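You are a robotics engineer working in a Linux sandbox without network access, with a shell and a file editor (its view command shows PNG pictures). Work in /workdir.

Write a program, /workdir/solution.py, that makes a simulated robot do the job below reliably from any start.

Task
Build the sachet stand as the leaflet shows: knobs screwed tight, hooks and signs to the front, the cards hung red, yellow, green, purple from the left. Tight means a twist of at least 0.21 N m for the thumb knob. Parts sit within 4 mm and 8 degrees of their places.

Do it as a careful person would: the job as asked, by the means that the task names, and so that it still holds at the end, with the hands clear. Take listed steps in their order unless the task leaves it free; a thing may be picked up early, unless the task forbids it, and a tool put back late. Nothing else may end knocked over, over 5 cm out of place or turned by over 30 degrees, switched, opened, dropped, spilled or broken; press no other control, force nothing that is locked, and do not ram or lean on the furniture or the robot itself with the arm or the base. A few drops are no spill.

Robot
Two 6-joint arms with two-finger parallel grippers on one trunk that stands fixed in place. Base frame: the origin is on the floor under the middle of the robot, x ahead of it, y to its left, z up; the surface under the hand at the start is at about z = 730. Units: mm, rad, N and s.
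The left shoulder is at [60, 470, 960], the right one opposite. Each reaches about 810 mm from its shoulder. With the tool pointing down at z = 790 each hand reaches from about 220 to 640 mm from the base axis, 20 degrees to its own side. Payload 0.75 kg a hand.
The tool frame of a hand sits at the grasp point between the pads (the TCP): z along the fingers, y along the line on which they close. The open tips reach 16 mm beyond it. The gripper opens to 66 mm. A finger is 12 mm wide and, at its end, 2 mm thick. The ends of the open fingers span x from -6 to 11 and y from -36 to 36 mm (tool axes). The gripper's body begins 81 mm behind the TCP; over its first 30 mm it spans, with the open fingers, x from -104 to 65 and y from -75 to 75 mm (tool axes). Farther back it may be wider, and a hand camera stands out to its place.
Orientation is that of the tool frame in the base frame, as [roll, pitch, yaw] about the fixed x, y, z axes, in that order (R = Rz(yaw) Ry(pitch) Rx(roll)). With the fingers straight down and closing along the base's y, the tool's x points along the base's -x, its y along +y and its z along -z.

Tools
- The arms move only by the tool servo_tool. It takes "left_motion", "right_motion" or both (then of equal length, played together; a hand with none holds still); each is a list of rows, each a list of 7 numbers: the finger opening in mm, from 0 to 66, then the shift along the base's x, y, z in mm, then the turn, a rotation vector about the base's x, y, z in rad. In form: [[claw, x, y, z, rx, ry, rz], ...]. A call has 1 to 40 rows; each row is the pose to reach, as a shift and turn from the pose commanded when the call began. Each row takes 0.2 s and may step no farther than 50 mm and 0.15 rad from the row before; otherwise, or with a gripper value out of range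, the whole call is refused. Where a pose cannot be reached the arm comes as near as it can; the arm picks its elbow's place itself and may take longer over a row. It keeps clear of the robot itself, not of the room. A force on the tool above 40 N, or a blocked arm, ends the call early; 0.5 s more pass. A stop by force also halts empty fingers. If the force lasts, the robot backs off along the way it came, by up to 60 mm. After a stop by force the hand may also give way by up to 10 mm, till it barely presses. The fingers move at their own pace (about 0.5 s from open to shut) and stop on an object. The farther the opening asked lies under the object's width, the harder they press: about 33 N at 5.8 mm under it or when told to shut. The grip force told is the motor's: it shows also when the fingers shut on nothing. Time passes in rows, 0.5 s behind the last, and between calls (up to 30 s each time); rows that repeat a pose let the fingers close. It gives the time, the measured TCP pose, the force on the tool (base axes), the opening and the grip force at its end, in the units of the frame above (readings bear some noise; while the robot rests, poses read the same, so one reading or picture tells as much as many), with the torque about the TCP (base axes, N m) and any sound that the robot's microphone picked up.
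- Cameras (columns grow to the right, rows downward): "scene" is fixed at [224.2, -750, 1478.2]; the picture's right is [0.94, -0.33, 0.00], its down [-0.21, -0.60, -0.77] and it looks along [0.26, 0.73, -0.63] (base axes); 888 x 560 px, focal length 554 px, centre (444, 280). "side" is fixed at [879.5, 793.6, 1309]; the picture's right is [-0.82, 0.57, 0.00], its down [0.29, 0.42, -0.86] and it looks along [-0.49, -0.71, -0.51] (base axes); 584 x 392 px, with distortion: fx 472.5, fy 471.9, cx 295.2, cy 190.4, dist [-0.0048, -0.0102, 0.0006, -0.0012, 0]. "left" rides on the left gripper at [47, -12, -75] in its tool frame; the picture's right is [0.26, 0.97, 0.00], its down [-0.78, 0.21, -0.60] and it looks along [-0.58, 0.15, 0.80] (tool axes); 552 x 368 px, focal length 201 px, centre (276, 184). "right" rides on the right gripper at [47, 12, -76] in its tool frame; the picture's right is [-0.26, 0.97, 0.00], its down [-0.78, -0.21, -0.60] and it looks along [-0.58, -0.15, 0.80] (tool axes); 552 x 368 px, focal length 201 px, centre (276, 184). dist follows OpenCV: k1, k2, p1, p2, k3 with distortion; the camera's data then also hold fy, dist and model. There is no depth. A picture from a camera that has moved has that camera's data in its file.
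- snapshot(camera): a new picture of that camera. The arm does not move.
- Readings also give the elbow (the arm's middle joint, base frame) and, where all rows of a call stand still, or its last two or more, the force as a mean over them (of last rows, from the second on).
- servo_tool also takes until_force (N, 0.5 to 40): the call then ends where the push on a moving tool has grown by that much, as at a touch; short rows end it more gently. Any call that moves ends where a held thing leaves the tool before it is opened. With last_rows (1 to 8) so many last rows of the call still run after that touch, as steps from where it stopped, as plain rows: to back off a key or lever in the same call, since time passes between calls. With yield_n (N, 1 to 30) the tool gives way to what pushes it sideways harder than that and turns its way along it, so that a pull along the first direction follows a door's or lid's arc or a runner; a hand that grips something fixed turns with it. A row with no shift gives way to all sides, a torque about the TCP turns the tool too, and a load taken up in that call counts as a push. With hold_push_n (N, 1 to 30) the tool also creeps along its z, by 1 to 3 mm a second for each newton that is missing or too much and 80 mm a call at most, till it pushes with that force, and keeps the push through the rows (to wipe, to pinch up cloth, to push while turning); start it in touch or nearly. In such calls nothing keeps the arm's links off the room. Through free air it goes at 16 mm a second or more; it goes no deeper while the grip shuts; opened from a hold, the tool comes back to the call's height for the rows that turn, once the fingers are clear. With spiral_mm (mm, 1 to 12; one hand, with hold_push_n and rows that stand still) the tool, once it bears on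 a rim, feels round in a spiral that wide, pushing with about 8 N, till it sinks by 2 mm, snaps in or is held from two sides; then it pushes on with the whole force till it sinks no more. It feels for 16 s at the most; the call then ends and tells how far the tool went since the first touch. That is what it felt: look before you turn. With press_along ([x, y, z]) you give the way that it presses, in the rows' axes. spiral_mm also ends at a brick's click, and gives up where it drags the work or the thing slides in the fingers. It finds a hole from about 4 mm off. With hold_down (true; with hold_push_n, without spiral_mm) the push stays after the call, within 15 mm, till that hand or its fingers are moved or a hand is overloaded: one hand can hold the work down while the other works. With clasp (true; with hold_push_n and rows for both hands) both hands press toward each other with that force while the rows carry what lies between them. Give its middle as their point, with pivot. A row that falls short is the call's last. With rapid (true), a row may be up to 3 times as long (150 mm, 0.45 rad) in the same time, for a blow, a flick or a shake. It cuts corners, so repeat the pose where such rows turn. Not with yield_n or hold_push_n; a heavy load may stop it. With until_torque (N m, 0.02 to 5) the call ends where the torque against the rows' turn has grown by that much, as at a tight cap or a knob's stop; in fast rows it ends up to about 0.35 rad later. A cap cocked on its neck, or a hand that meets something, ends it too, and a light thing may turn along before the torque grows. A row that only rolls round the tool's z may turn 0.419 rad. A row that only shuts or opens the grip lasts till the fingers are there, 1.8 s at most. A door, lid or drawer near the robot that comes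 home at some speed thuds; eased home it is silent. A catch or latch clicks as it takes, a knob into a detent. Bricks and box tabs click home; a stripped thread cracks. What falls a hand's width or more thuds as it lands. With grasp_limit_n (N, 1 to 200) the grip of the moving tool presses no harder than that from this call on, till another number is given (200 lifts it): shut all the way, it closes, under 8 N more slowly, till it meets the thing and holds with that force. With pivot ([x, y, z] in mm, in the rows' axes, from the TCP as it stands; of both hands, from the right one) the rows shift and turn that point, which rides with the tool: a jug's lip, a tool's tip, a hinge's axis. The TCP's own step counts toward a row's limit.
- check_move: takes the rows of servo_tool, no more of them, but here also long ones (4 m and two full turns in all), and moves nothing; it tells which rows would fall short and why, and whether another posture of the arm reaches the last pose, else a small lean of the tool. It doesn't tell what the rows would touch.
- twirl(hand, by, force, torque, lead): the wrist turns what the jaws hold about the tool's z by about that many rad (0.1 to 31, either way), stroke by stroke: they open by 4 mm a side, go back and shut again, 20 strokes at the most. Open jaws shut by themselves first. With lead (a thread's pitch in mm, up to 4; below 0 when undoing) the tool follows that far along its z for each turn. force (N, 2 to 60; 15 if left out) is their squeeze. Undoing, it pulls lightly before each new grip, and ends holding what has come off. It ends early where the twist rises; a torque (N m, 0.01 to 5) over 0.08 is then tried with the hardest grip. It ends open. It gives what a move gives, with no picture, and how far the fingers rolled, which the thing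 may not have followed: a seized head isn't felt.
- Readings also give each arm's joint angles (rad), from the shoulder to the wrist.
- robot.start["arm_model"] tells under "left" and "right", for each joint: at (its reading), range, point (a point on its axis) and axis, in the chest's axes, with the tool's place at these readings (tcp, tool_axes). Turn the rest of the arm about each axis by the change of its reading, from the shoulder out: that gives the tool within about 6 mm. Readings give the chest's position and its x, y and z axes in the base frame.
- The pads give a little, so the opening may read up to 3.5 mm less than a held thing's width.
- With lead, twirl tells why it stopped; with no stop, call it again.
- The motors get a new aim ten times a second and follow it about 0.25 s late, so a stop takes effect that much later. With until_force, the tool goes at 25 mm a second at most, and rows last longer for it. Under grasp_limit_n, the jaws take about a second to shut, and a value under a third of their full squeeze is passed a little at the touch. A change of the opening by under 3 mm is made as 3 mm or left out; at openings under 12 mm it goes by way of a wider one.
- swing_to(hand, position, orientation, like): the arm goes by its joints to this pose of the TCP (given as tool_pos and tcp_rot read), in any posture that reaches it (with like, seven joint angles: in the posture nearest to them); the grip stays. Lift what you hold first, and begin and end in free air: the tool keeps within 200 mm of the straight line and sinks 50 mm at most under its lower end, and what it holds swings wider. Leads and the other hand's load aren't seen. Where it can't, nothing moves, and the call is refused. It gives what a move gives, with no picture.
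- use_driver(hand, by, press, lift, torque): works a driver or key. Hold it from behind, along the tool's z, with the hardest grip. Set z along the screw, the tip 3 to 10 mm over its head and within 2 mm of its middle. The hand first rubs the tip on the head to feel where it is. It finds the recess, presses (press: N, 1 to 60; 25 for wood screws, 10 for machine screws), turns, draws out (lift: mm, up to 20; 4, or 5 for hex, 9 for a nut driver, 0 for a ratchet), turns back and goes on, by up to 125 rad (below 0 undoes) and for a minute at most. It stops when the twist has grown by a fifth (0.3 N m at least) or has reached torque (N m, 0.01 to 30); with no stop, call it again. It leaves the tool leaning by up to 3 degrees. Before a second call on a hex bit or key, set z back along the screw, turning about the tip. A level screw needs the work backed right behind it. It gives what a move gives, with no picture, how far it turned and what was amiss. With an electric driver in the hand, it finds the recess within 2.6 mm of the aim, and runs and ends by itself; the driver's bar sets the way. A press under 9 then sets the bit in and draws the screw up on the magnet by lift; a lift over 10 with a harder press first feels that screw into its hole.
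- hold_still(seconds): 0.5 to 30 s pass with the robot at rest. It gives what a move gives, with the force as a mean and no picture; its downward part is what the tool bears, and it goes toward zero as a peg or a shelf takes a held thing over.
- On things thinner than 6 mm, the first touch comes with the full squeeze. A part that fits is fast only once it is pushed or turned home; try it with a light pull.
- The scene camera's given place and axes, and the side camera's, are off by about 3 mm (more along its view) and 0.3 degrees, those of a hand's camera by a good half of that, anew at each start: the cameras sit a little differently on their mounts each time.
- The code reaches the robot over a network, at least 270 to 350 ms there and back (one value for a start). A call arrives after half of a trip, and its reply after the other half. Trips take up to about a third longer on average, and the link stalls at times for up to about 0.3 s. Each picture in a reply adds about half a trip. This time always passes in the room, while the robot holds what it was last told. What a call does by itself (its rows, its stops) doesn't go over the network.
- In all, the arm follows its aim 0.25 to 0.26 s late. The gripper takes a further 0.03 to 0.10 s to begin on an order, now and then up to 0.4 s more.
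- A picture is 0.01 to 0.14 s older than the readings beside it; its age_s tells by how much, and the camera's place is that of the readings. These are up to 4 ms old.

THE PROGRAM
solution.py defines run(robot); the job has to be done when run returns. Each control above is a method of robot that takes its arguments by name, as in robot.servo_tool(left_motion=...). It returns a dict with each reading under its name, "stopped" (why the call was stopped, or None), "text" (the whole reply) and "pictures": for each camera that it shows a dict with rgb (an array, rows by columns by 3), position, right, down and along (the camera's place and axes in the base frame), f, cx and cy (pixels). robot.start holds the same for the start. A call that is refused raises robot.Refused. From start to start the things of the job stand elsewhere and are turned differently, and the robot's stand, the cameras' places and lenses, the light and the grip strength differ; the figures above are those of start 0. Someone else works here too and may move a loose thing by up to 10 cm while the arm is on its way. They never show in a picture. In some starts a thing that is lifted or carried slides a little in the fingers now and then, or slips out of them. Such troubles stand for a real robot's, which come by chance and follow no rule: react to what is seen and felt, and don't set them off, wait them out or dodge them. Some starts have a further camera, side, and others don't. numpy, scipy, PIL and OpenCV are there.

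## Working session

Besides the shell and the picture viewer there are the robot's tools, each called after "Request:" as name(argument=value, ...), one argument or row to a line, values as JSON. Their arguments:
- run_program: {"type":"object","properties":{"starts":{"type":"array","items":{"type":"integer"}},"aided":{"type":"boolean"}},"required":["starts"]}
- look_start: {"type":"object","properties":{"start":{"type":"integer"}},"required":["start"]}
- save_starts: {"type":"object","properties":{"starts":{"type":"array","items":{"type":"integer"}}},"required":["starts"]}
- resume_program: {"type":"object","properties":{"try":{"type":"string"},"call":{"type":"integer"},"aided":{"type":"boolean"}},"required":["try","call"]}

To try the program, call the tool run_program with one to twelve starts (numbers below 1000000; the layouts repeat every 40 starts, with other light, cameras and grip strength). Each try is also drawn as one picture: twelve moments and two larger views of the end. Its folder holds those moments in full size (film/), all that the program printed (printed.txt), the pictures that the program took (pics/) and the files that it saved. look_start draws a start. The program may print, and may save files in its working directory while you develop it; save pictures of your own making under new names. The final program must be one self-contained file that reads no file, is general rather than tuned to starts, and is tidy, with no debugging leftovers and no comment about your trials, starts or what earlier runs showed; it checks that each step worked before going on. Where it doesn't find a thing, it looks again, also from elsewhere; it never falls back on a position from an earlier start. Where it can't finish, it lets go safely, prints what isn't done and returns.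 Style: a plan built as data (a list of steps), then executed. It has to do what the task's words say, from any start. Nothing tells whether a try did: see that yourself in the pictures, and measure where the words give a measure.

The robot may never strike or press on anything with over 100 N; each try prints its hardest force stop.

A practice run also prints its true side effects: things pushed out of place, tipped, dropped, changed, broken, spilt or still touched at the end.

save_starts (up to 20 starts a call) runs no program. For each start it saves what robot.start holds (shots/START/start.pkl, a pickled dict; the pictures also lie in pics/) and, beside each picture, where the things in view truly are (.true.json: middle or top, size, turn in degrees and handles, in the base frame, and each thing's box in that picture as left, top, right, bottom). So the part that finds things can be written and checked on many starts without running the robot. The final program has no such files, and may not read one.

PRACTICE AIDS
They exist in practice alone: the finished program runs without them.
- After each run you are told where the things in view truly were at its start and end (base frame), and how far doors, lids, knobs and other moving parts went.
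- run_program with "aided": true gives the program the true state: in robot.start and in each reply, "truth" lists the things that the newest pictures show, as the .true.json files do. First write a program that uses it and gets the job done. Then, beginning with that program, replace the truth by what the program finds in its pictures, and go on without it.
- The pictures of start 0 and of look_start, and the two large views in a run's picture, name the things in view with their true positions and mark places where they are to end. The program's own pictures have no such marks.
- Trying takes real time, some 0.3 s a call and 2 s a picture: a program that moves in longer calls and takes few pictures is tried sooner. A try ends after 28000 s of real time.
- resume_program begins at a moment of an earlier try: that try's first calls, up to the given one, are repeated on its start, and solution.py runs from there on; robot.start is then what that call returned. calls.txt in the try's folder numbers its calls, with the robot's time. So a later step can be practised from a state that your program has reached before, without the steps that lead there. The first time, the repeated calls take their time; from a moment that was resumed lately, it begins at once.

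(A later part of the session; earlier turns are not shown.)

```bash
cd /workdir; cat src/i_find.py
```

```text
# ---------------------------------------------------------------- finding things

GAZE = unit([0, -0.33, 1])
VIEWS = [f"view {i}" for i in range(4)]


@dataclass
class Rest:
    """One way for a thing to lie: its turn, the height of its middle over the table, and the doubt about both."""
    attitude: np.ndarray
    height: float
    lift: float = 0.1
    tilts: tuple = (0.05, 0.05)
    yaws: tuple = (-180, 180)


LEVEL = np.eye(3)
RESTS = {
    "foot": [Rest(LEVEL, 25)],
    "left tray": [Rest(LEVEL, 21.5, yaws=(-125, -55))],
    "right tray": [Rest(LEVEL, 19, yaws=(-125, -55))],
    "bar": [Rest(LEVEL, 18, 5, (13, 2.5))],
    "knob": [Rest(LEVEL, 16, 0.3, (0.5, 0.5), (0, 45))],
    "post": [Rest(Rx(np.pi / 2), 14, 4, (2, 3))],
    "plate": [], "header": [], "card": [],
    "hook": [Rest(Rx(rad(12)), 17, 3, (6, 2)), Rest(Ry(rad(95)), 17, 5, (6, 8)), Rest(Ry(rad(-95)), 17, 5, (6, 8))]}


@dataclass(eq=False)
class Guess:
    """A pose on a parent, and its doubt in the axes of another pose; the picture is the one that it was found in."""
    parent: str
    base: np.ndarray
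    doubt: np.ndarray
    about: np.ndarray = field(default_factory=pose)
    picture: Picture = None


@dataclass
class Suspicion:
    """That a thing has made about this move, with this doubt in the axes of a pose; both are given in its own frame."""
    doubt: np.ndarray
    about: np.ndarray = field(default_factory=pose)
    move: np.ndarray = field(default_factory=pose)
    margin: float = 0.11

    def raise_about(self, estimate, name):
        estimate.frames[name].base = estimate.frames[name].base @ self.move
        estimate.loosen(name, self.doubt, self.about)


Outlook = namedtuple("Outlook", "cost hand pose way", defaults=(None, None, None))
cost_of = itemgetter(0)


def slants(tilts, apart):
    """Directions that lean from straight down by these degrees, all round."""
    return [Rz(rad(toward)) @ Ry(-rad(tilt)) @ -Z for tilt in tilts for toward in range(0, 360, apart)]


def kind_of(name):
    return next((word for word in name.split() if word in RESTS), name)


def middle_of(name):
    points = corners(SHAPES[name].boxes).reshape(-1, 3)
    return (points.min(0) + points.max(0)) / 2


def discrepancy(name, A, B):
    """How far apart two poses put a thing; a knob looks the same turned, and so does a post."""
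    probes = corners(SHAPES[name].boxes[:1])[0] if kind_of(name) != "hook" else WIRE
    probes = probes * (Z if kind_of(name) in ("knob", "post") else 1)
    return norm(apply(A, probes) - apply(B, probes), axis=1).max()


def sweep(picture, eye, name, rest, centre, reach):
    """Scores a thing's colours and edges against a picture at every place and yaw of a patch of table; gives the best."""
    shape, middle, back = SHAPES[name], middle_of(name), inv(eye)
    size = norm(corners(shape.boxes)[..., :2] - middle[:2], axis=2).max()
    step = float(np.clip(size / 25 + 1.2, 2.5, 9))
    grid = np.stack(np.meshgrid(*(np.arange(-r, r + 1, step) for r in np.broadcast_to(reach, 2)), [0]), -1).reshape(-1, 3)
    shifts, centre = (grid @ back[:3, :3].T).astype(np.float32), np.r_[centre[:2], TABLE + rest.height]
    scale = max(0.6 * step * picture.f / norm(centre - eye[:3, 3]), 1.3)
    kinds, paints = np.unique(shape.samples[:, 12].astype(int)), np.unique(shape.spots[:, 6].astype(int))
    nearness = np.exp(-0.5 * (np.arange(256) / 4 / scale) ** 2) - 0.35
    layers = [(100 * nearness).astype(np.int8)[picture.edge_distance(MATERIALS[m], b)] for m in kinds for b in range(DIRECTIONS)]
    layers += [(100 * cv2.dilate(picture.material(MATERIALS[m]), None) - 60).astype(np.int8) for m in paints]
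    layers = np.stack([np.pad(layers.pop(0) * (picture.blocked == 0), 1) for _ in range(len(layers))])
    (width, height), random, found = picture.size + 2, np.random.default_rng(0), []

    def read(points, alive, layer_at):
        points = points.astype(np.float32) + shifts[alive, None]
        u, v = (points[..., k] / np.maximum(points[..., 2], 10) for k in (0, 1))
        column = np.clip(u * picture.f + picture.centre[0] + 1.5, 0, width - 1).astype(np.int32)
        row = np.clip(v * picture.f + picture.centre[1] + 1.5, 0, height - 1).astype(np.int32)
        return layers.ravel()[(layer_at(u, v) * height + row) * width + column] / 100

    for yaw in np.arange(*rad(rest.yaws), 1.4 * step / size):
        R = Rz(yaw) @ rest.attitude
        T = pose(centre - R @ middle, R)
        C, alive, scores = back @ T, np.arange(len(grid)), np.zeros(len(grid))
        spots, s = shape.turned_to(inv(C)[:3, 3]), facing(picture, name, shape, C)
        if len(spots):
            scores += 0.6 * read(apply(C, spots[:, :3]), alive, lambda u, v: len(kinds) * DIRECTIONS + np.searchsorted(paints, spots[:, 6])).mean(1)
            alive = np.flatnonzero(scores > min(scores.max() - 0.2, np.percentile(scores, 97)))
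        s = s.only(~hidden(inv(C)[:3, 3], s.points, shape.solids))
        s = s.only(random.permutation(len(s.points))[:130])
        weights = s.weights * np.where(s.outline, 1, 0.4)
        for some in (slice(20), slice(20, None)):
            t = (s.tangents[some] @ C[:3, :3].T * s.sides[some, None]).astype(np.float32).T
            first = np.searchsorted(kinds, s.materials[some]) * DIRECTIONS
            bins = lambda u, v: (np.arctan2(u * t[2] - t[0], t[1] - v * t[2]) * DIRECTIONS / 2 / np.pi + DIRECTIONS + 0.5).astype(np.int32)
            scores[alive] += read(apply(C, s.points[some]), alive, lambda u, v: first + bins(u, v) % DIRECTIONS) @ weights[some] / weights.sum()
            alive = alive[np.argsort(-scores[alive])[:len(alive) // 6 + 60]]
        found += [(scores[i], shifted(T, grid[i])) for i in alive[:40]]
    return found, step, size


class Finding(Cell):
    refound, witness = None, ()

    def park(self, hand):
        """Takes a hand out of the other's way."""
        T = leaning((260, -400 * SIDE[hand], 1060))
        if norm(self.arms[hand].true_pose()[:3, 3] - T[:3, 3]) > 60:
            self.travel(hand, T)

    def strain(self, hand, T, gap, obstacles):
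        """How ill a tool pose suits an arm; infinite where the arm cannot take it. The fingertips may come close."""
        arm = self.arms[hand]
        q = arm.solve(T)
        if joint_room(q) < 0.02 or q[2] < 0.42:
            return np.inf
        room = separation(arm.boxes(q, gap), obstacles)
        room[:len(SLACK)] += SLACK
        if room.min() < 3:
            return np.inf
        lacks = [(40, 0.3 - joint_room(q)), (300, 0.06 - joint_room(q)), (25, STRAIGHT - q[2]), (40, 0.75 - q[2]), (10, 0.45 - q[4]),
                 (0.6, 14 - room[2 * len(FINGER):].min()), (0.4, 8 - room.min())]
        return sum(weight * max(lack, 0) for weight, lack in lacks)

    def outlooks(self, hand, point, distance, way, cost):
        """The tool poses at which a hand's camera looks that way at a point, each with its cost."""
        arm, mount = self.arms[hand], self.estimate.frames[hand].base
        level = Rotation.align_vectors([way], [mount[:3, :3] @ GAZE])[0].as_matrix()
        for roll in rad(np.arange(0, 360, 30)):
            R = turn(roll * way) @ level
            T = pose(point - distance * way - R @ mount[:3, 3], R)
            q = arm.solve(T)
            if joint_room(q) > 0.1:
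                yield Outlook(cost + 3 * np.abs(q - arm.q).max(), hand, T, way)

    def easiest(self, outlooks, obstacles):
        """The outlook that costs least with its strain, among those that keep well clear of each hand's obstacles."""
        best = Outlook(np.inf)
        for cost, hand, T, way in sorted(outlooks, key=cost_of):
            arm = self.arms[hand]
            if cost < best.cost and self.clearance(hand, [arm.solve(T)], obstacles[hand])[0] > 35:
                best = min(best, Outlook(cost + self.strain(hand, T, arm.gap, obstacles[hand]), hand, T, way), key=cost_of)
        return best

    def vantage(self, point, distance, used, hands, wish):
        """Takes a hand's camera to where it sees a point from a direction not yet used."""
        outlooks = []
        for way in (-Z, *slants((18, 35, 50), 45)):
            cost = 0.3 * angle_between(way, wish) + sum(max(40 - angle_between(way, other), 0) for other in used)
            outlooks += [outlook for hand in hands for outlook in self.outlooks(hand, point, distance, way, cost)]
        best = self.easiest(outlooks, {hand: self.obstacles(hand, [OTHER[hand]]) for hand in hands})
        if not best.hand:
            raise Trouble("no camera gets a view there")
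        self.park(OTHER[best.hand])
        self.travel(best.hand, best.pose)
        return best

    def keep(self, picture):
        """Holds on to a picture for later searches; a hand's picture gets a frame of its own, where its camera was."""
        if picture.name in HANDS:
            names = [view.name for view in self.views if view.name not in self.grey]
            name = next((n for n in VIEWS if n not in names), None) or names[0]
            self.estimate.put(name, picture.name, np.eye(4), np.zeros(6))
            self.estimate.attach(name, None)
            picture.name = name
        self.views = [view for view in self.views if view.name != picture.name] + [picture]
        self.look(picture.name, self.things(), picture)

    def view(self, point, distance, used=(), hands=HANDS, wish=-Z):
        outlook = self.vantage(point, distance, used, hands, wish)
        self.keep(self.snap(outlook.hand))
        return outlook.way

    def look_afresh(self):
        self.views = []
        for camera in sorted(set(self.grey) - set(HANDS)):
            self.keep(self.snap(camera))

    def lineage(self, name):
        """A thing and what it rests on, from the table up."""
        parent = self.estimate.frames[name].parent
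        return (self.lineage(parent) if parent in SHAPES else []) + [name]

    def company(self, name):
        """A thing and all that rests on it."""
        return [name] + [n for n in self.things() if name in self.lineage(n)[:-1]]

    def surroundings(self, name):
        """The room that other things take; a tray or the foot would push the parts aside."""
        others = [n for n in self.things() if name not in self.lineage(n) and (n in BASES or name not in BASES)]
        return np.concatenate([TRUNK, *(placed(self.pose(n), SHAPES[n].boxes) for n in others)])

    def guesses(self, picture, name, centre, reach):
        """The likeliest few poses of a thing that differ from each other and leave room for the other things."""
        others, middle, found, out = self.surroundings(name), middle_of(name), [], []
        for rest in RESTS[kind_of(name)]:
            poses, step, size = sweep(picture, self.pose(picture.name), name, rest, centre, reach)
            doubt, about = np.r_[0.6 * step, 0.6 * step, rest.lift, rad(rest.tilts), step / size], pose(middle, rest.attitude.T)
            found += [(score, Guess(None, T, doubt, about, picture), 3 * step, step + rest.lift) for score, T in poses]
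        for score, guess, apart, overlap in sorted(found, key=lambda f: -f[0])[:400]:
            if len(out) < 4 and score > 0.05 and all(discrepancy(name, guess.base, other.base) > apart for other in out):
                if separation(placed(guess.base, SHAPES[name].boxes), others).min() > -2 - overlap:
                    out.append(guess)
        return out

    def evidence(self, picture, fit):
        """How well a picture bears the fitted things out by their edges and colours: above zero for them, below against."""
        colours = np.concatenate([self.estimate.likeness(picture, name, fit.step) for name in fit.counts])
        weight = min(len(colours), 8)
        share = (12 * fit.share + weight * colours.sum() / max(len(colours), 1)) / (12 + weight)
        return (share - 0.6) * np.sqrt(sum(fit.counts.values()))

    def judge(self, name, guess):
        """Takes a guess for true and fits it to the kept pictures; gives what each of them says to it."""
        estimate, verdicts = self.estimate, []
        estimate.put(name, guess.parent, guess.base, np.zeros(6), SHAPES[name])
        estimate.loosen(name, guess.doubt, guess.about)
        if guess.picture in self.views:
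            estimate.ride(name, guess.picture.name)
        for picture in sorted(self.views[::-1], key=lambda view: view is not guess.picture):
            fit = estimate.fit(picture, self.company(name))
            verdicts.append(self.evidence(picture, fit) * (0.6 if picture.name in self.grey else 1))
            if verdicts[-1] > 0:
                estimate.accept(fit)
            elif sum(verdicts) < -1:
                break
        return np.array(verdicts)

    def decide(self, name, guesses, enough):
        """Keeps the guess that two pictures bear out better than any rival. Gives the best guess's pose, and if it was kept."""
        estimate, trials = self.estimate, []
        if name not in estimate.frames:
            estimate.put(name, None, np.eye(4), np.zeros(6), SHAPES[name])
            estimate.frames[name].shown = False
        before = estimate.save()
        for guess in list(guesses):
            verdicts = self.judge(name, guess)
            if guess.picture and separation(placed(self.pose(name), SHAPES[name].boxes), self.surroundings(name)).min() < -6:
                verdicts = np.array([-2.0])
            trials.append((verdicts.sum() + 1.5 * bool(guess.parent), (verdicts > 0.3).sum(), self.pose(name), estimate.save()))
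            estimate.restore(before)
            if verdicts.sum() < -1:
                guesses.remove(guess)
        merit, witnesses, T, after = max(trials, key=lambda trial: trial[0], default=(0, 0, None, None))
        rivals = [m for m, _, U, _ in trials if 9 < discrepancy(name, T, U)
                  and separation(placed(T, SHAPES[name].boxes), placed(U, SHAPES[name].boxes)).min() < 0]
        kept = merit > enough and witnesses > (enough > 2) and merit - max(rivals, default=0) > enough / 4
        if kept:
            estimate.restore(after)
        return (T if merit > 1 else None), kept

    def locate(self, name, centre, reach, seats=()):
        """Finds a thing in one of some seats or anywhere in a patch of table, looking from elsewhere as long as in doubt."""
        guesses, searched, used = list(seats), [], []
        size = np.ptp(corners(SHAPES[name].boxes).reshape(-1, 3), axis=0).max()
        for attempt in range(6):
            best, kept = self.decide(name, guesses, 3.5) if attempt == 0 and seats else (None, False)
            if not kept:
                for view in self.views[::-1]:
                    if view not in searched and (size > 250 or view.name not in self.grey) and len(guesses) < 10:
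                        guesses += self.guesses(view, name, centre, reach)
                        searched.append(view)
                best, kept = self.decide(name, guesses, 3.5 if attempt < 4 else 2)
            if kept:
                return
            aim = np.r_[centre[:2] + 0.5 * np.multiply(reach, ring(0, 0, attempt > 0, 3)[attempt % 3]), TABLE]
            aim = aim if best is None else apply(best, middle_of(name))
            used.append(self.view(aim, 240 + 0.5 * size if best is not None else 400, used, self.free_hands()))
        raise Trouble(f"the {name} is not to be seen")

    def free_hands(self):
        return [hand for hand in HANDS if not self.arms[hand].held]

    def suspect(self, pictures, name, suspicions):
        """Adds much doubt about a thing where it then fits the pictures clearly better, as it does when it has shifted.

        A picture that the thing fits poorly in any case counts for little.
        """
        estimate, before, trials = self.estimate, self.estimate.save(), []
        for suspicion in (Suspicion(np.zeros(6), margin=0), *suspicions):
            suspicion.raise_about(estimate, name)
            doubted, fits = estimate.save(), []
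            for picture in pictures:
                fits.append(estimate.fit(picture, [name], 3 if trials else 1))
                if fits[-1].merit > 0.51:
                    estimate.accept(fits[-1])
            if not trials or self.in_touch(name):
                trials.append(([fit.merit for fit in fits], [fit.counts[name] for fit in fits], suspicion.margin, doubted))
            estimate.restore(before)
        merits, counts, margins, states = zip(*trials)
        merits = np.average(merits, 1, np.sqrt(np.min(counts, 0) + 0.01) * np.maximum(np.max(merits, 0) - 0.5, 0.03))
        best = np.argmax(np.r_[merits[0], np.where(merits > 0.6, merits - margins, 0)[1:]])
        estimate.restore(states[best])
        return best > 0

    def in_touch(self, name):
        """A held thing has to be between the pads."""
        pads = [placed(arm.true_pose(), PADS) for arm in self.arms.values() if arm.held == name]
        return all(separation(placed(self.pose(name), SHAPES[name].boxes), pad).min() < 4 for pad in pads)

    def roll_call(self, picture):
        """Makes sure that a picture does not show a tray or the foot to have been moved."""
        estimate = self.estimate
        for name in sorted(set(BASES) & set(self.things()) - {self.refound}):
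            here, before = estimate.fit(picture, self.company(name)), estimate.save()
            if here.counts[name] < 30 or here.merit > 0.66:
                continue
            for guess in self.guesses(picture, name, apply(self.pose(name), middle_of(name)), 115):
                estimate.put(name, None, guess.base, np.zeros(6))
                estimate.loosen(name, guess.doubt, guess.about)
                there = estimate.fit(picture, self.company(name))
                estimate.restore(before)
                if there.counts[name] >= 30 and there.merit > max(here.merit + 0.15, 0.66):
                    raise Lost(name, "has been moved")

    def borne_out(self, name, pictures):
        return sum(self.evidence(picture, self.estimate.fit(picture, self.company(name))) for picture in pictures)

    def verify(self, pictures, name, marks, doubt):
        """Fits a thing and its neighbours to some pictures, and makes sure that it is there."""
        self.suspect(pictures, name, [Suspicion(doubt, pose(middle_of(name), self.pose(name)[:3, :3].T))])
        for picture in pictures:
            self.look(picture.name, marks, picture)
        if self.borne_out(name, pictures) < -1.2 and name != self.refound:
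            raise Lost(name)
        self.refound = None

    def settle_on_trays(self):
        """Loose parts that lie on a tray ride with it."""
        for tray, name in product(TRAYS, set(self.things()) - set(BASES)):
            point = apply(self.estimate.relative(name, tray), middle_of(name)) - SHAPES[tray].boxes[0, 0]
            if not self.estimate.frames[name].parent and np.all(np.abs(point[:2]) < SHAPES[tray].boxes[0, 4, :2]):
                self.estimate.attach(name, tray)

    def refind(self, name):
        """Looks afresh for a thing, and for what it lay on, around the place where it was last known."""
        self.view(apply(self.pose(name), middle_of(name)), 340, (), self.free_hands())
        for thing in self.lineage(name):
            frame = self.estimate.frames[thing]
            seat = Guess(frame.parent, frame.base, spread(12, 0.05, 0.1, 4) if thing in BASES else spread(2, 1, 1, 2))
            if thing == name or self.borne_out(thing, self.views) < 1.5:
                self.locate(thing, apply(self.pose(thing), middle_of(thing)), 150, [seat])
        self.settle_on_trays()
        self.refound = name


# ---------------------------------------------------------------- the first look round

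POST_RACK = [Guess("left tray", pose((x, 0, 8)), spread(0.4, 0.5, 0.1, 1)) for x in (-35, 35)]
HOOK_RACK = [Guess("left tray", pose((-30 + 48 * i, -155, 22), Rx(rad(3))), spread(0.4, 1.5, 0.4, 2)) for i in range(4)]
CARD_RACK = [Guess("right tray", pose((x, 125, 8)), spread(0.5, 1, 0.1, 1)) for x in (-96, -32, 32, 96)]
SIGN_RACKS = {name: [Guess("right tray", pose((0, y, 8)), spread(0.4, 1, 0.1, 0.4))] for name, y in (("plate", -90), ("header", 0))}
TABLE_TOP = boxes_from([((150, 1200), (-1500, 1500), (TABLE - 60, TABLE))])
UNSEEN = boxes_from([((230, 1200), (-1500, 1500), (TABLE, 965)), ((560, 1200), (-1500, 1500), (TABLE, 1040))])
BASES = {"right tray": ((450, -380), (170, 230)), "left tray": ((450, 280), (170, 230)), "foot": ((450, -50), (210, 260))}


class Survey(Finding):
    def spot_on(self, name, x, y):
        return apply(self.pose(name), (x, y, 8))

    def forget(self, names):
        for name in set(names) & set(self.things()):
            self.estimate.frames[name].shown = False

    def find_bases(self):
        """Finds the trays and the foot, then the table's edge."""
        for hand in HANDS if self.things() else ():
            self.park(hand)
        self.forget(BASES)
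        self.fixed = np.concatenate([TABLE_TOP, UNSEEN])
        self.look_afresh()
        for name, (centre, reach) in BASES.items():
            self.decide(name, [g for view in self.views for g in self.guesses(view, name, np.array(centre), reach)], 1.5)
        for hand, arm in self.arms.items():
            self.slide(hand, shifted(arm.true_pose(), (1065 - arm.true_pose()[2, 3]) * Z), 30)
        for (name, (centre, reach)), hands in zip(BASES.items(), (["right"], ["left"], HANDS)):
            known = name in self.things()
            self.view(apply(self.pose(name), middle_of(name)) if known else np.r_[centre, TABLE], 420, (), hands)
            self.locate(name, np.array(centre), reach, [Guess(None, self.pose(name), spread(12, 0.05, 0.1, 2))] if known else [])
        self.find_edge()

    def find_edge(self):
        """Finds where the table ends before the trays, and keeps the arms from the leaflet and the rest of the table."""
        trays = np.array([corners(placed(self.pose(n), SHAPES[n].boxes[:1]))[0] for n in TRAYS])
        front, back, middle = trays[..., 0].min(), trays[..., 0].max(), trays[..., 1].mean()
        guesses = [Guess(None, pose((front - d, middle, TABLE)), [9, 0, 0.3, 0, 0, 0.01]) for d in (20, 45, 70)]
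        before, trials = self.estimate.save(), []
        for guess in guesses:
            trials.append((self.judge("edge", guess).sum(), self.pose("edge")[0, 3]))
            self.estimate.restore(before)
        merit, edge = max(trials)
        self.edge = min(edge, front - 10) if merit > 2 else front - 15
        self.fixed = np.concatenate([TABLE_TOP, boxes_from([
            ((back + 40, 1200), (middle - 280, middle + 280), (TABLE, 1020)), ((back + 170, 1200), (-1500, 1500), (TABLE, 1500)),
            ((edge, 1200), (-1500, trays[..., 1].min() - 70), (TABLE, 930)), ((edge, 1200), (trays[..., 1].max() + 260, 1500), (TABLE, 1100))])])

    def survey_right_tray(self):
        centre = self.spot_on("right tray", 0, 20)
        self.view(self.spot_on("right tray", 0, 90) + 60 * Z, 300, (), ["right"], X - Z)
        self.roll_call(self.views[-1])
        self.forget([*SIGN_RACKS, *(colour + " card" for colour in COLOURS)])
        for name, seats in SIGN_RACKS.items():
            self.locate(name, centre, 200, seats)
        for colour in COLOURS:
            self.locate(colour + " card", centre, 200, CARD_RACK)
        self.unsurveyed.discard("right tray")
        self.settle_on_trays()

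    def survey_left_tray(self):
        way = self.view(self.spot_on("left tray", 30, -130), 300, (), ["left"])
        self.view(self.spot_on("left tray", -30, -130), 320, [way], ["left"])
        self.roll_call(self.views[-1])
        self.forget(name for name in SHAPES if kind_of(name) in ("post", "hook", "knob", "bar"))
        for i, seat in enumerate(POST_RACK, 1):
            self.locate(f"post {i}", self.spot_on("left tray", 0, -60), 200, [seat])
        loose = [i for i, seat in enumerate(HOOK_RACK, 1) if not self.decide(f"hook {i}", [seat], 3.5)[1]]
        for i in (1, 2):
            self.locate(f"knob {i}", self.spot_on("left tray", 90, -30), 120)
        self.locate("bar", self.spot_on("left tray", -70, -110), (190, 120))
        for i in loose:
            self.locate(f"hook {i}", apply(self.pose("left tray") @ HOOK_RACK[i - 1].base, middle_of("hook 1")), 120, [HOOK_RACK[i - 1]])
        self.unsurveyed.discard("left tray")
        self.settle_on_trays()
```

```bash
cd /workdir; cat src/h_cell.py src/g_arm.py
```

```text
# ---------------------------------------------------------------- moving and looking

STRAIGHT = 1.05


class Trouble(Exception):
    """A step did not go as it should."""


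class NoWay(Trouble):
    """An arm cannot get somewhere."""


class Lost(Trouble):
    """A thing is not where it was taken to be."""

    def __init__(self, name, how="is not where it was"):
        super().__init__(f"the {name} {how}")
        self.name = name


def tolerance(across, along, tilt, spin=None, axis=Z):
    """A matrix that scales a misfit to one: mm across and along an axis, degrees away from it and about it."""
    lengthwise = np.outer(unit(axis), unit(axis))
    crosswise, out = np.eye(3) - lengthwise, np.zeros((6, 6))
    out[:3, :3] = crosswise / across + lengthwise / along
    out[3:, 3:] = crosswise / rad(tilt) + lengthwise / rad(tilt if spin is None else spin)
    return out


def between(A, B, share, point=(0, 0, 0)):
    """A pose on the way from A to B, along which a point that rides with them goes straight."""
    R = turn(share * difference(A, B)[1]) @ A[:3, :3]
    return pose((1 - share) * apply(A, point) + share * apply(B, point) - R @ np.asarray(point, float), R)


class Cell:
    """The robot, and the estimate of it and of the things around it."""

    def __init__(self, robot):
        self.robot, self.estimate = robot, Estimate()
        self.arms = {hand: Arm(hand, self.estimate, robot.start) for hand in HANDS}
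        self.grey, self.fixed, self.views, self.unsurveyed = {}, np.zeros((0, 5, 3)), [], set(TRAYS)
        self.random = np.random.default_rng(1)
        for camera, data in robot.start["pictures"].items():
            self.grey[camera] = grey_level(data["rgb"])
            if camera in HANDS:
                self.calibrate(self.arms[camera], data)
            else:
                self.estimate.put(camera, None, camera_pose(data), spread(2.5, 0.25, 4.5))

    def calibrate(self, arm, data):
        """Finds where a hand's camera sits from the outline of that hand's fingers."""
        self.estimate.put(arm.hand, arm.tool, inv(arm.command) @ camera_pose(data), spread(1.6, 0.2, 2.3))
        self.estimate.put("fingers", arm.tool, np.eye(4), spread(0.15, 0.05), fingers_shape(arm.gap))
        fit = self.estimate.fit(Picture(arm.hand, data, self.grey[arm.hand]), ["fingers"])
        if fit.share > 0.6:
            self.estimate.accept(fit)
        self.estimate.frames["fingers"].shape = None

    def pose(self, name):
        return self.estimate.pose(name)

    def things(self):
        return [name for name, frame in self.estimate.frames.items() if frame.shape and frame.shown]

    # ------------------------------------------------------------ commands

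    def call(self, control, **arguments):
        reply = getattr(self.robot, control)(**arguments)
        for arm in self.arms.values():
            arm.read(reply)
        for hand, arm in self.arms.items():
            if arm.held and arm.opening == 0 and arm.gap < 0.4 * arm.grasp:
                self.lose_step(hand)
                raise Lost(self.release(hand, None), "slipped out of the fingers")
        return reply

    def release(self, hand, parent):
        arm = self.arms[hand]
        name, arm.held = arm.held, None
        self.estimate.attach(name, parent)
        return name

    def send(self, hand, commands, **options):
        """Plays joint commands, one a row; steps that are too long for a row are divided. Tells why it stopped early."""
        arm, poses = self.arms[hand], []
        for q in commands:
            last, T = poses[-1] if poses else arm.command, forward(hand, q)
            shift, swing = difference(last, T)
            count = int(max(norm(shift) / 48, norm(swing) / 0.145)) + 1
            poses += [between(last, T, (i + 1) / count) for i in range(count)]
        for first in range(0, len(poses), 40):
            part = poses[first:first + 40]
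            rows = [[float(v) for v in np.r_[(arm.opening, *difference(arm.command, T))]] for T in part]
            reply = self.call("servo_tool", **{hand + "_motion": rows}, **options)
            arm.command = part[-1]
            if reply["stopped"] or "out of reach" in reply["text"]:
                self.lose_step(hand)
                return reply["stopped"] or "it fell short"
        return None

    def lose_step(self, hand):
        """After a call that moved the command by itself, takes it to lie where the arm rests."""
        arm = self.arms[hand]
        arm.doubt_sag(1.0)
        arm.command, arm.in_step = forward(hand, arm.q), False

    def regain_step(self, hand):
        """Sets the command anew as a whole pose, the one that holds the arm where it is."""
        arm = self.arms[hand]
        sag = arm.lead(arm.q) - arm.friction[:, 0]
        T = forward(hand, arm.q + sag)
        try:
            self.call("swing_to", hand=hand, position=T[:3, 3].tolist(), like=np.insert(arm.q, 2, 0).tolist(),
                      orientation=Rotation.from_matrix(T[:3, :3]).as_euler("xyz").tolist())
        except self.robot.Refused:
            return
        arm.command, arm.in_step = T, True
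        arm.doubt_sag(0)

    def follow(self, hand, path):
        """Moves the readings along a path through free air, then eases the command so that the joints do not creep.

        An arm that is nearly straight reads its own friction as a large force; after such a stop it goes on more slowly.
        """
        arm = self.arms[hand]
        for _ in range(4):
            before, (commands, way) = arm.q, arm.commands(path)
            stopped = self.send(hand, [*commands, commands[-1], commands[-1], path[-1] + arm.lead(path[-1])])
            if not stopped:
                return arm.learn(before, commands[-1], way)
            if "force" not in stopped or arm.q[2] > STRAIGHT:
                break
            path = [arm.q, *path[min(np.abs(np.array(path) - arm.q).sum(1).argmin() + 1, len(path) - 1):]]
            path = [q for a, b in zip(path, path[1:]) for q in ([(a + b) / 2, b] if a[2] < STRAIGHT else [b])]
        raise Trouble(f"the {hand} arm was stopped: {stopped}")

    def urge(self, hand, path, extra=0.0):
        """Follows a path as far as what the tool touches allows; the extra is added to the commands and stays."""
        commands = list(np.array(self.arms[hand].commands(path)[0]) + extra)
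        return self.send(hand, commands + commands[-1:])

    def rest(self, hand, rows=1, **options):
        """Commands the arm to where it is, so that it presses on nothing; the fingers go to their opening."""
        arm = self.arms[hand]
        return self.send(hand, [arm.q + arm.lead(arm.q)] * rows, **options)

    def fingers(self, hand, opening, **options):
        arm = self.arms[hand]
        arm.opening = opening
        self.call("servo_tool", **{hand + "_motion": [[float(opening), 0, 0, 0, 0, 0, 0]] * 2}, **options)
        return arm.gap

    def roll(self, hand, angle, **options):
        """Turns the tool about its own axis by the wrist's last joint alone. Tells why it stopped early."""
        arm = self.arms[hand]
        count = int(abs(angle) / (0.4 if arm.in_step else 0.14)) + 1
        rows = [[float(v) for v in np.r_[arm.opening, 0, 0, 0, angle * (i + 1) / count * arm.command[:3, 2]]] for i in range(count)]
        reply = self.call("servo_tool", **{hand + "_motion": (rows + rows[-1:])[:40]}, **options)
        arm.command = arm.command @ pose(R=Rz(angle * min(40 / count, 1)))
        if reply["stopped"]:
            self.lose_step(hand)
        return reply["stopped"]

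    def line(self, hand, T, pace=12.0, point=(0, 0, 0)):
        """Readings along the straight way to a true pose, pace mm apart."""
        arm = self.arms[hand]
        now = arm.true_pose()
        count = int(max(norm(apply(T, point) - apply(now, point)) / pace, norm(difference(now, T)[1]) / (0.006 * pace))) + 1
        path = [arm.solve(between(now, T, (i + 1) / count, point)) for i in range(count)]
        if min(map(joint_room, path)) < -0.02 or np.abs(np.diff([arm.q, *path], axis=0)).max() > 0.6:
            raise NoWay(f"the {hand} arm cannot go straight there")
        return path

    def slide(self, hand, T, pace=12.0, point=(0, 0, 0)):
        self.follow(hand, self.line(hand, T, pace, point))

    def settle(self, hand, T, within, point=(0, 0, 0), tries=5):
        """Nudges the tool toward a close pose until its misfit is within the tolerance; gives the misfit that is left."""
        arm = self.arms[hand]
        for attempt in range(tries + 1):
            q, misfit = arm.fewest_joints(T, point, within)
            if misfit < 1 or attempt == tries or np.array_equal(q, arm.q):
                return misfit
            count = int(np.abs(q - arm.q).max() / rad(2.5)) + 1
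            self.follow(hand, np.linspace(arm.q, q, count + 1)[1:])

    # ------------------------------------------------------------ keeping clear

    def obstacles(self, hand, ignore=()):
        other = self.arms[OTHER[hand]]
        skip = {*ignore, self.arms[hand].held, other.held}
        parts = [placed(self.pose(n), SHAPES[n].boxes) for n in self.things() if n not in skip]
        parts += [placed(self.pose(n), FULL_RACKS[n]) for n in self.things() if n in self.unsurveyed]
        return np.concatenate([TRUNK, self.fixed, *parts, *([] if other.hand in skip else [other.boxes(other.q, other.gap)])])

    def clearance(self, hand, path, obstacles, gap=None):
        """The least distance from the obstacles at each point of a path."""
        arm = self.arms[hand]
        boxes = np.concatenate([arm.boxes(q, arm.gap if gap is None else gap) for q in path])
        return separation(boxes, obstacles).reshape(len(path), -1).min(1)

    def route(self, hand, goal):
        """Corners of a short way in joint space that keeps its distance, less so near ends that lie closer than that."""
        arm, obstacles, nodes, verdicts = self.arms[hand], self.obstacles(hand), [self.arms[hand].q, goal], {}
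        wider = np.zeros(len(arm.boxes(goal, arm.gap)))
        if arm.held:
            wider[len(SLACK):] = 0.05 * np.ptp(corners(SHAPES[arm.held].boxes).reshape(-1, 3), axis=0).max()

        def survey(path):
            boxes = np.concatenate([arm.boxes(q, arm.gap) for q in path])
            return corners(boxes)[:, ::7].reshape(len(path), -1, 2, 3), separation(boxes, obstacles, 56.0).reshape(len(path), -1)

        def clear(path):
            places, room = survey(path)
            away = norm(places[:, None] - ends, axis=4).max(3)
            needed = (np.minimum(room_at_ends - 2, margin / 2.5) + margin / 160 * np.maximum(away - 15, 0)).min(1)
            return bool(np.all(room >= np.minimum(needed, margin * (1 + wider / 38))))

        def passable(i, j):
            if (i, j) not in verdicts:
                path = np.linspace(nodes[i], nodes[j], int(lengths[i, j] / 25) + 2)
                verdicts[i, j] = verdicts[j, i] = all(clear(path[k::4]) for k in (2, 0, 1, 3))
                lengths[i, j] = lengths[j, i] = lengths[i, j] * verdicts[i, j]
            return verdicts[i, j]

        def detour():
            q = nodes[0] + np.clip(self.random.uniform(-1, 2), 0, 1) * (goal - nodes[0])
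            T = arm.pose_at(self.random.choice(nodes) if self.random.random() < 0.3 else q)
            ways = [Z, -T[:3, 2], *(self.random.normal(size=(2, 3)) * 0.7 + Z + unit((shoulder(hand) - T[:3, 3]) * [1, 1, 0]) / 2)]
            return arm.solve(shifted(T, 320 / 12 ** self.random.random() * unit(self.random.choice(ways))))

        ends, room_at_ends = survey(nodes)
        for margin in (38, 38, 38, 28, 20, 14, 10):
            verdicts = {leg: verdict for leg, verdict in verdicts.items() if verdict or margin == 38}
            lengths = np.abs(np.array(nodes)[:, None] - nodes) @ [600, 600, 450, 200, 200, 120] + 80
            for leg in verdicts:
                lengths[leg] *= verdicts[leg]
            while (toward := dijkstra(lengths, indices=1, return_predecessors=True)[1])[0] >= 0:
                way = [0]
                while way[-1] != 1:
                    way.append(toward[way[-1]])
                if all(passable(*leg) for leg in sorted(zip(way, way[1:]), key=min)):
                    return [nodes[i] for i in way[1:]]
            nodes += [q for q in (detour() for _ in range(70)) if joint_room(q) > 0.02 and clear([q])]
        raise NoWay(f"no clear way for the {hand} arm")

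    def travel(self, hand, T, pace=40.0):
        """Takes the tool to a true pose by a clear way."""
        arm = self.arms[hand]
        goal = arm.solve(T)
        if joint_room(goal) < 0:
            raise NoWay(f"the {hand} arm does not reach there")
        if not arm.in_step and self.clearance(hand, [arm.q], self.obstacles(hand))[0] > 20:
            self.regain_step(hand)
        path = [arm.q]
        for corner in self.route(hand, goal):
            a, b = path[-1], corner
            if np.abs(b - a).max() > 1e-6:
                dense = np.array([forward(hand, q) for q in np.linspace(a, b, 9)])
                steps = np.array([list(map(norm, difference(A, B))) for A, B in zip(dense, dense[1:])]).sum(0)
                count = int(1.25 * max(steps[0] / pace, steps[1] / (0.0033 * pace))) + 1
                share = np.linspace(0, 1, count + 1)[1:]
                path += list(a + np.outer(share - 0.12 * np.sin(2 * np.pi * share), b - a))
        self.follow(hand, path[1:] or [goal])

    # ------------------------------------------------------------ pictures

    def snap(self, camera):
        return self.picture(camera, self.robot.snapshot(camera=camera)["pictures"][camera])

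    def picture(self, camera, data):
        return self.masked(Picture(camera, data, self.grey[camera]))

    def masked(self, picture):
        """The picture with the arms blocked out."""
        camera, eye, picture.blocked = picture.name, inv(self.pose(picture.name)), 0 * picture.blocked
        for hand, arm in self.arms.items():
            if hand == camera:
                hulls = [apply(arm.true_pose(), (np.array(h) + [0, arm.gap / 2, 0]) * [1, s, 1]) for h in FINGER_OUTLINES for s in (-1, 1)]
            else:
                boxes = arm.boxes(arm.q, arm.gap)[:len(gripper_boxes(0)) + 3]
                boxes[:, 4] += 2
                hulls = corners(boxes)
            for hull in hulls:
                points = apply(eye, hull)
                if hand == camera or points[:, 2].min() > 10:
                    pixels = np.clip(picture.project(points), -9e3, 9e3).astype(np.int32)
                    cv2.fillConvexPoly(picture.blocked, cv2.convexHull(pixels), 1)
        picture.blocked = cv2.dilate(picture.blocked, np.ones((7, 7), np.uint8))
        return picture

    def look(self, camera, names, picture=None, least=0.45):
        """Fits the named things to a picture; those that it bears out correct the estimate. Gives the fit."""
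        picture = picture or self.snap(camera)
        first = self.estimate.fit(picture, names)
        if first.merit < 0.6:
            first = max(first, self.estimate.fit(picture, names, 4), key=lambda fit: fit.merit)
        fit = first
        for _ in range(2):
            good = [n for n in fit.counts if fit.counts[n] >= 5 and fit.support[n] >= least]
            if len(good) == sum(count >= 5 for count in fit.counts.values()) or not good:
                break
            fit = self.estimate.fit(picture, good)
        if good and fit.merit > 0.51:
            self.estimate.accept(fit)
        return Fit(fit.step, fit.shrink, fit.surprise, {**first.support, **fit.support}, {**first.counts, **fit.counts})


# ---------------------------------------------------------------- one arm: its errors and its friction

OFFSET_DOUBT = rad([1.3, 1.3, 1.6, 3, 3, 3])
FLEX_DOUBT = rad([0, 1.0, 1.0, 0.8, 0.8, 0])
WANDER = rad([0.22, 0.22, 0.28, 0.5, 0.5, 0.5])
USUAL_FRICTION = rad([[0, 0, 0.15, 0], [0, 0, 0.3, 0.8], [0, 0, 0.2, 0.2], [0, 0, 0.15, 0], [0, 0, 0.17, 0], [0, 0, 0.1, 0]])
FRICTION_DOUBT = rad([[.04, 0, .07, 0], [.15, .8, .15, .5], [.12, .5, .1, .15], [.06, .25, .07, 0], [.08, .25, .07, 0], [.05, 0, .05, 0]])
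SLIP = rad(0.17)
STIFFNESS = 1000.0 * np.array([150, 140, 150, 55, 60, 14])


def read_pose(reading, hand):
    return pose(reading[hand + "_tool_pos"], Rotation.from_euler("xyz", reading[hand + "_tcp_rot"]).as_matrix())


def camera_pose(data):
    return pose(data["position"], Rotation.from_matrix(np.c_[data["right"], data["down"], data["along"]]).as_matrix())


class Arm:
    """The readings q are off from the true joint angles by errors that the pictures bring to light.

    A moving joint comes to rest short of its command by its sag, plus or minus its play. Both have a fixed part and
    one that grows with the load, and all four are learnt.
    """

    def __init__(self, hand, estimate, start):
        self.hand, self.tool, self.estimate = hand, hand + " tool", estimate
        self.columns = estimate.grow(np.r_[OFFSET_DOUBT, FLEX_DOUBT, WANDER, 1.5, 1.5, 1.5])
        self.errors = np.zeros(21)
        estimate.arms[self.tool] = self
        self.q, self.load = None, None
        self.read(start)
        self.command, self.in_step = read_pose(start, hand), False
        self.opening, self.held, self.taken, self.grasp = min(self.gap, 66.0), None, None, 0.0
        self.friction, self.friction_doubt = USUAL_FRICTION.copy(), np.array([np.diag(d ** 2) for d in FRICTION_DOUBT])
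        self.doubt_sag(0.6)

    def read(self, reading):
        angles = np.array(reading[self.hand + "_joint angles"])[[0, 1, 3, 4, 5, 6]]
        other = inverse(self.hand, read_pose(reading, self.hand))
        self.note(angles + (other - angles) / 2 * (np.abs(other - angles).max() < 0.01))
        self.gap, self.squeeze = reading[self.hand + "_finger_gap"], reading[self.hand + "_grasp_force"]
        self.force = np.array(reading[self.hand + "_wrist_force"])
        self.twist = -read_pose(reading, self.hand)[:3, 2] @ reading[self.hand + "_torque"]

    def note(self, q):
        """Takes a new reading; the farther the joints went, the less is known of their passing errors."""
        if self.q is not None:
            way = np.abs(q - self.q)
            keep = np.exp(-(way.sum() / 6 + way) / 1.2 - 0.04 * np.minimum(way / rad(0.5), 1) - 0.002)
            rows, P = slice(self.columns.start + 12, self.columns.start + 18), self.estimate.P
            P[rows] *= keep[:, None]
            P[:, rows] *= keep
            P[rows, rows] += np.diag(WANDER ** 2 * (1 - keep ** 2))
            self.errors[12:18] *= keep
        self.q, self.load = q, gravity_load(self.hand, q)

    def deviation(self, load, errors):
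        return errors[:6] + errors[6:12] * load + errors[12:18]

    def true_pose(self, step=None):
        errors = self.errors if step is None else self.errors + step[self.columns]
        return shifted(forward(self.hand, self.q + self.deviation(self.load, errors)), errors[18:])

    def twists(self):
        J = jacobian(self.hand, self.q + self.deviation(self.load, self.errors), -self.errors[18:])
        return np.hstack([J, J * self.load, J, np.eye(6)[:, :3]])

    def solve(self, T):
        """The readings at which the tool truly has this pose."""
        q = inverse(self.hand, shifted(T, -self.errors[18:]))
        return q - self.deviation(gravity_load(self.hand, q), self.errors)

    def pose_at(self, q):
        return shifted(forward(self.hand, q + self.deviation(gravity_load(self.hand, q), self.errors)), self.errors[18:])

    def boxes(self, q, gap):
        """The room that the arm truly takes at these readings; the gripper's boxes come first."""
        upper, fore, tool = links(self.hand, q + self.deviation(self.load, self.errors))[:3]
        parts = [placed(tool, gripper_boxes(gap)), placed(fore, FOREARM_BOXES), placed(upper, UPPER_ARM_BOXES)]
        if self.held:
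            parts.append(placed(tool @ self.estimate.relative(self.held, self.tool), SHAPES[self.held].boxes))
        return placed(pose(self.errors[18:]), np.concatenate(parts))

    def lead(self, q, way=0.0):
        """How far beyond these readings the command must lie for joints that go this way; for no way, to hold still."""
        load = gravity_load(self.hand, q)
        sag, loaded_sag, play, loaded_play = self.friction.T
        return sag + loaded_sag * load + way * np.maximum(play + loaded_play * np.abs(load), rad(0.04))

    def pressing(self, point, force):
        """What to add to the joint commands for a point of the tool to press with this force."""
        return jacobian(self.hand, self.q, apply(forward(self.hand, self.q), point))[:3].T @ force / STIFFNESS

    def doubt_sag(self, degrees):
        """Forgets the fixed part of the sag, which also stands for any error in the command that is on record."""
        self.friction[:, 0], self.friction_doubt[:, 0], self.friction_doubt[:, :, 0] = 0, 0, 0
        self.friction_doubt[:, 0, 0] = FRICTION_DOUBT[:, 0] ** 2 + rad(degrees) ** 2

    def commands(self, path):
        """Joint commands under which the readings follow a path, and the way each joint was going at its end."""
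        commands, way = [], np.zeros(6)
        steps = np.diff(path, axis=0, prepend=[self.q])
        moving = np.abs(steps).sum(0) > 0.6 * SLIP
        for q, step in zip(path, steps):
            way = np.where(moving & (np.abs(step) > 1e-5), np.sign(step), way)
            commands.append(q + self.lead(q, way))
        return commands, way

    def learn(self, before, command, way):
        """Corrects the friction figures by where a free move came to rest."""
        travel = self.q - before
        way = np.where((way == 0) & (np.abs(travel) > 0.4 * SLIP), np.sign(travel), way)
        drift = min(np.abs(travel).sum(), 1) * (1 if self.in_step else 5) + 0.15
        for j in range(6):
            C = self.friction_doubt[j] + np.diag([drift * FRICTION_DOUBT[j, 0], 0, 0.2 * FRICTION_DOUBT[j, 2], 0]) ** 2
            a = np.array([1, self.load[j], way[j], way[j] * abs(self.load[j])])
            misfit = command[j] - self.q[j] - a @ self.friction[j]
            if way[j] and (abs(travel[j]) > 0.4 * SLIP or misfit * way[j] > 0):
                gain = C @ a / (a @ C @ a + SLIP ** 2)
                self.friction[j] += gain * np.clip(misfit, -rad(2), rad(2))
                C = C - np.outer(gain, a @ C)
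            self.friction_doubt[j] = C
        if self.in_step:
            self.friction[:, 0] = np.clip(self.friction[:, 0], -2 * FRICTION_DOUBT[:, 0], 2 * FRICTION_DOUBT[:, 0])

    def fewest_joints(self, T, point, tolerance):
        """Readings that bring the tool near a close pose. Each joint that moves slips a little, so few are moved.

        The tolerance is a matrix that scales the misfit of the point and of the turn to one.
        """
        now = self.true_pose()
        wanted = tolerance @ np.r_[apply(T, point) - apply(now, point), difference(now, T)[1]]
        J = tolerance @ jacobian(self.hand, self.q, apply(forward(self.hand, self.q), point))
        best, least = np.zeros(6), wanted @ wanted
        for code in range(1, 64):
            chosen = np.array([code >> j & 1 for j in range(6)], bool)
            step = np.zeros(6)
            step[chosen] = np.linalg.solve(J[:, chosen].T @ J[:, chosen] + 1e-3 * np.eye(chosen.sum()), J[:, chosen].T @ wanted)
            cost = np.sum((wanted - J @ step) ** 2) + SLIP ** 2 * np.sum(J[:, chosen] ** 2)
            if cost < least and np.abs(step[chosen]).min() > 0.8 * SLIP:
                best, least = step, cost
        return self.q + best, float(np.sqrt(wanted @ wanted))
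```

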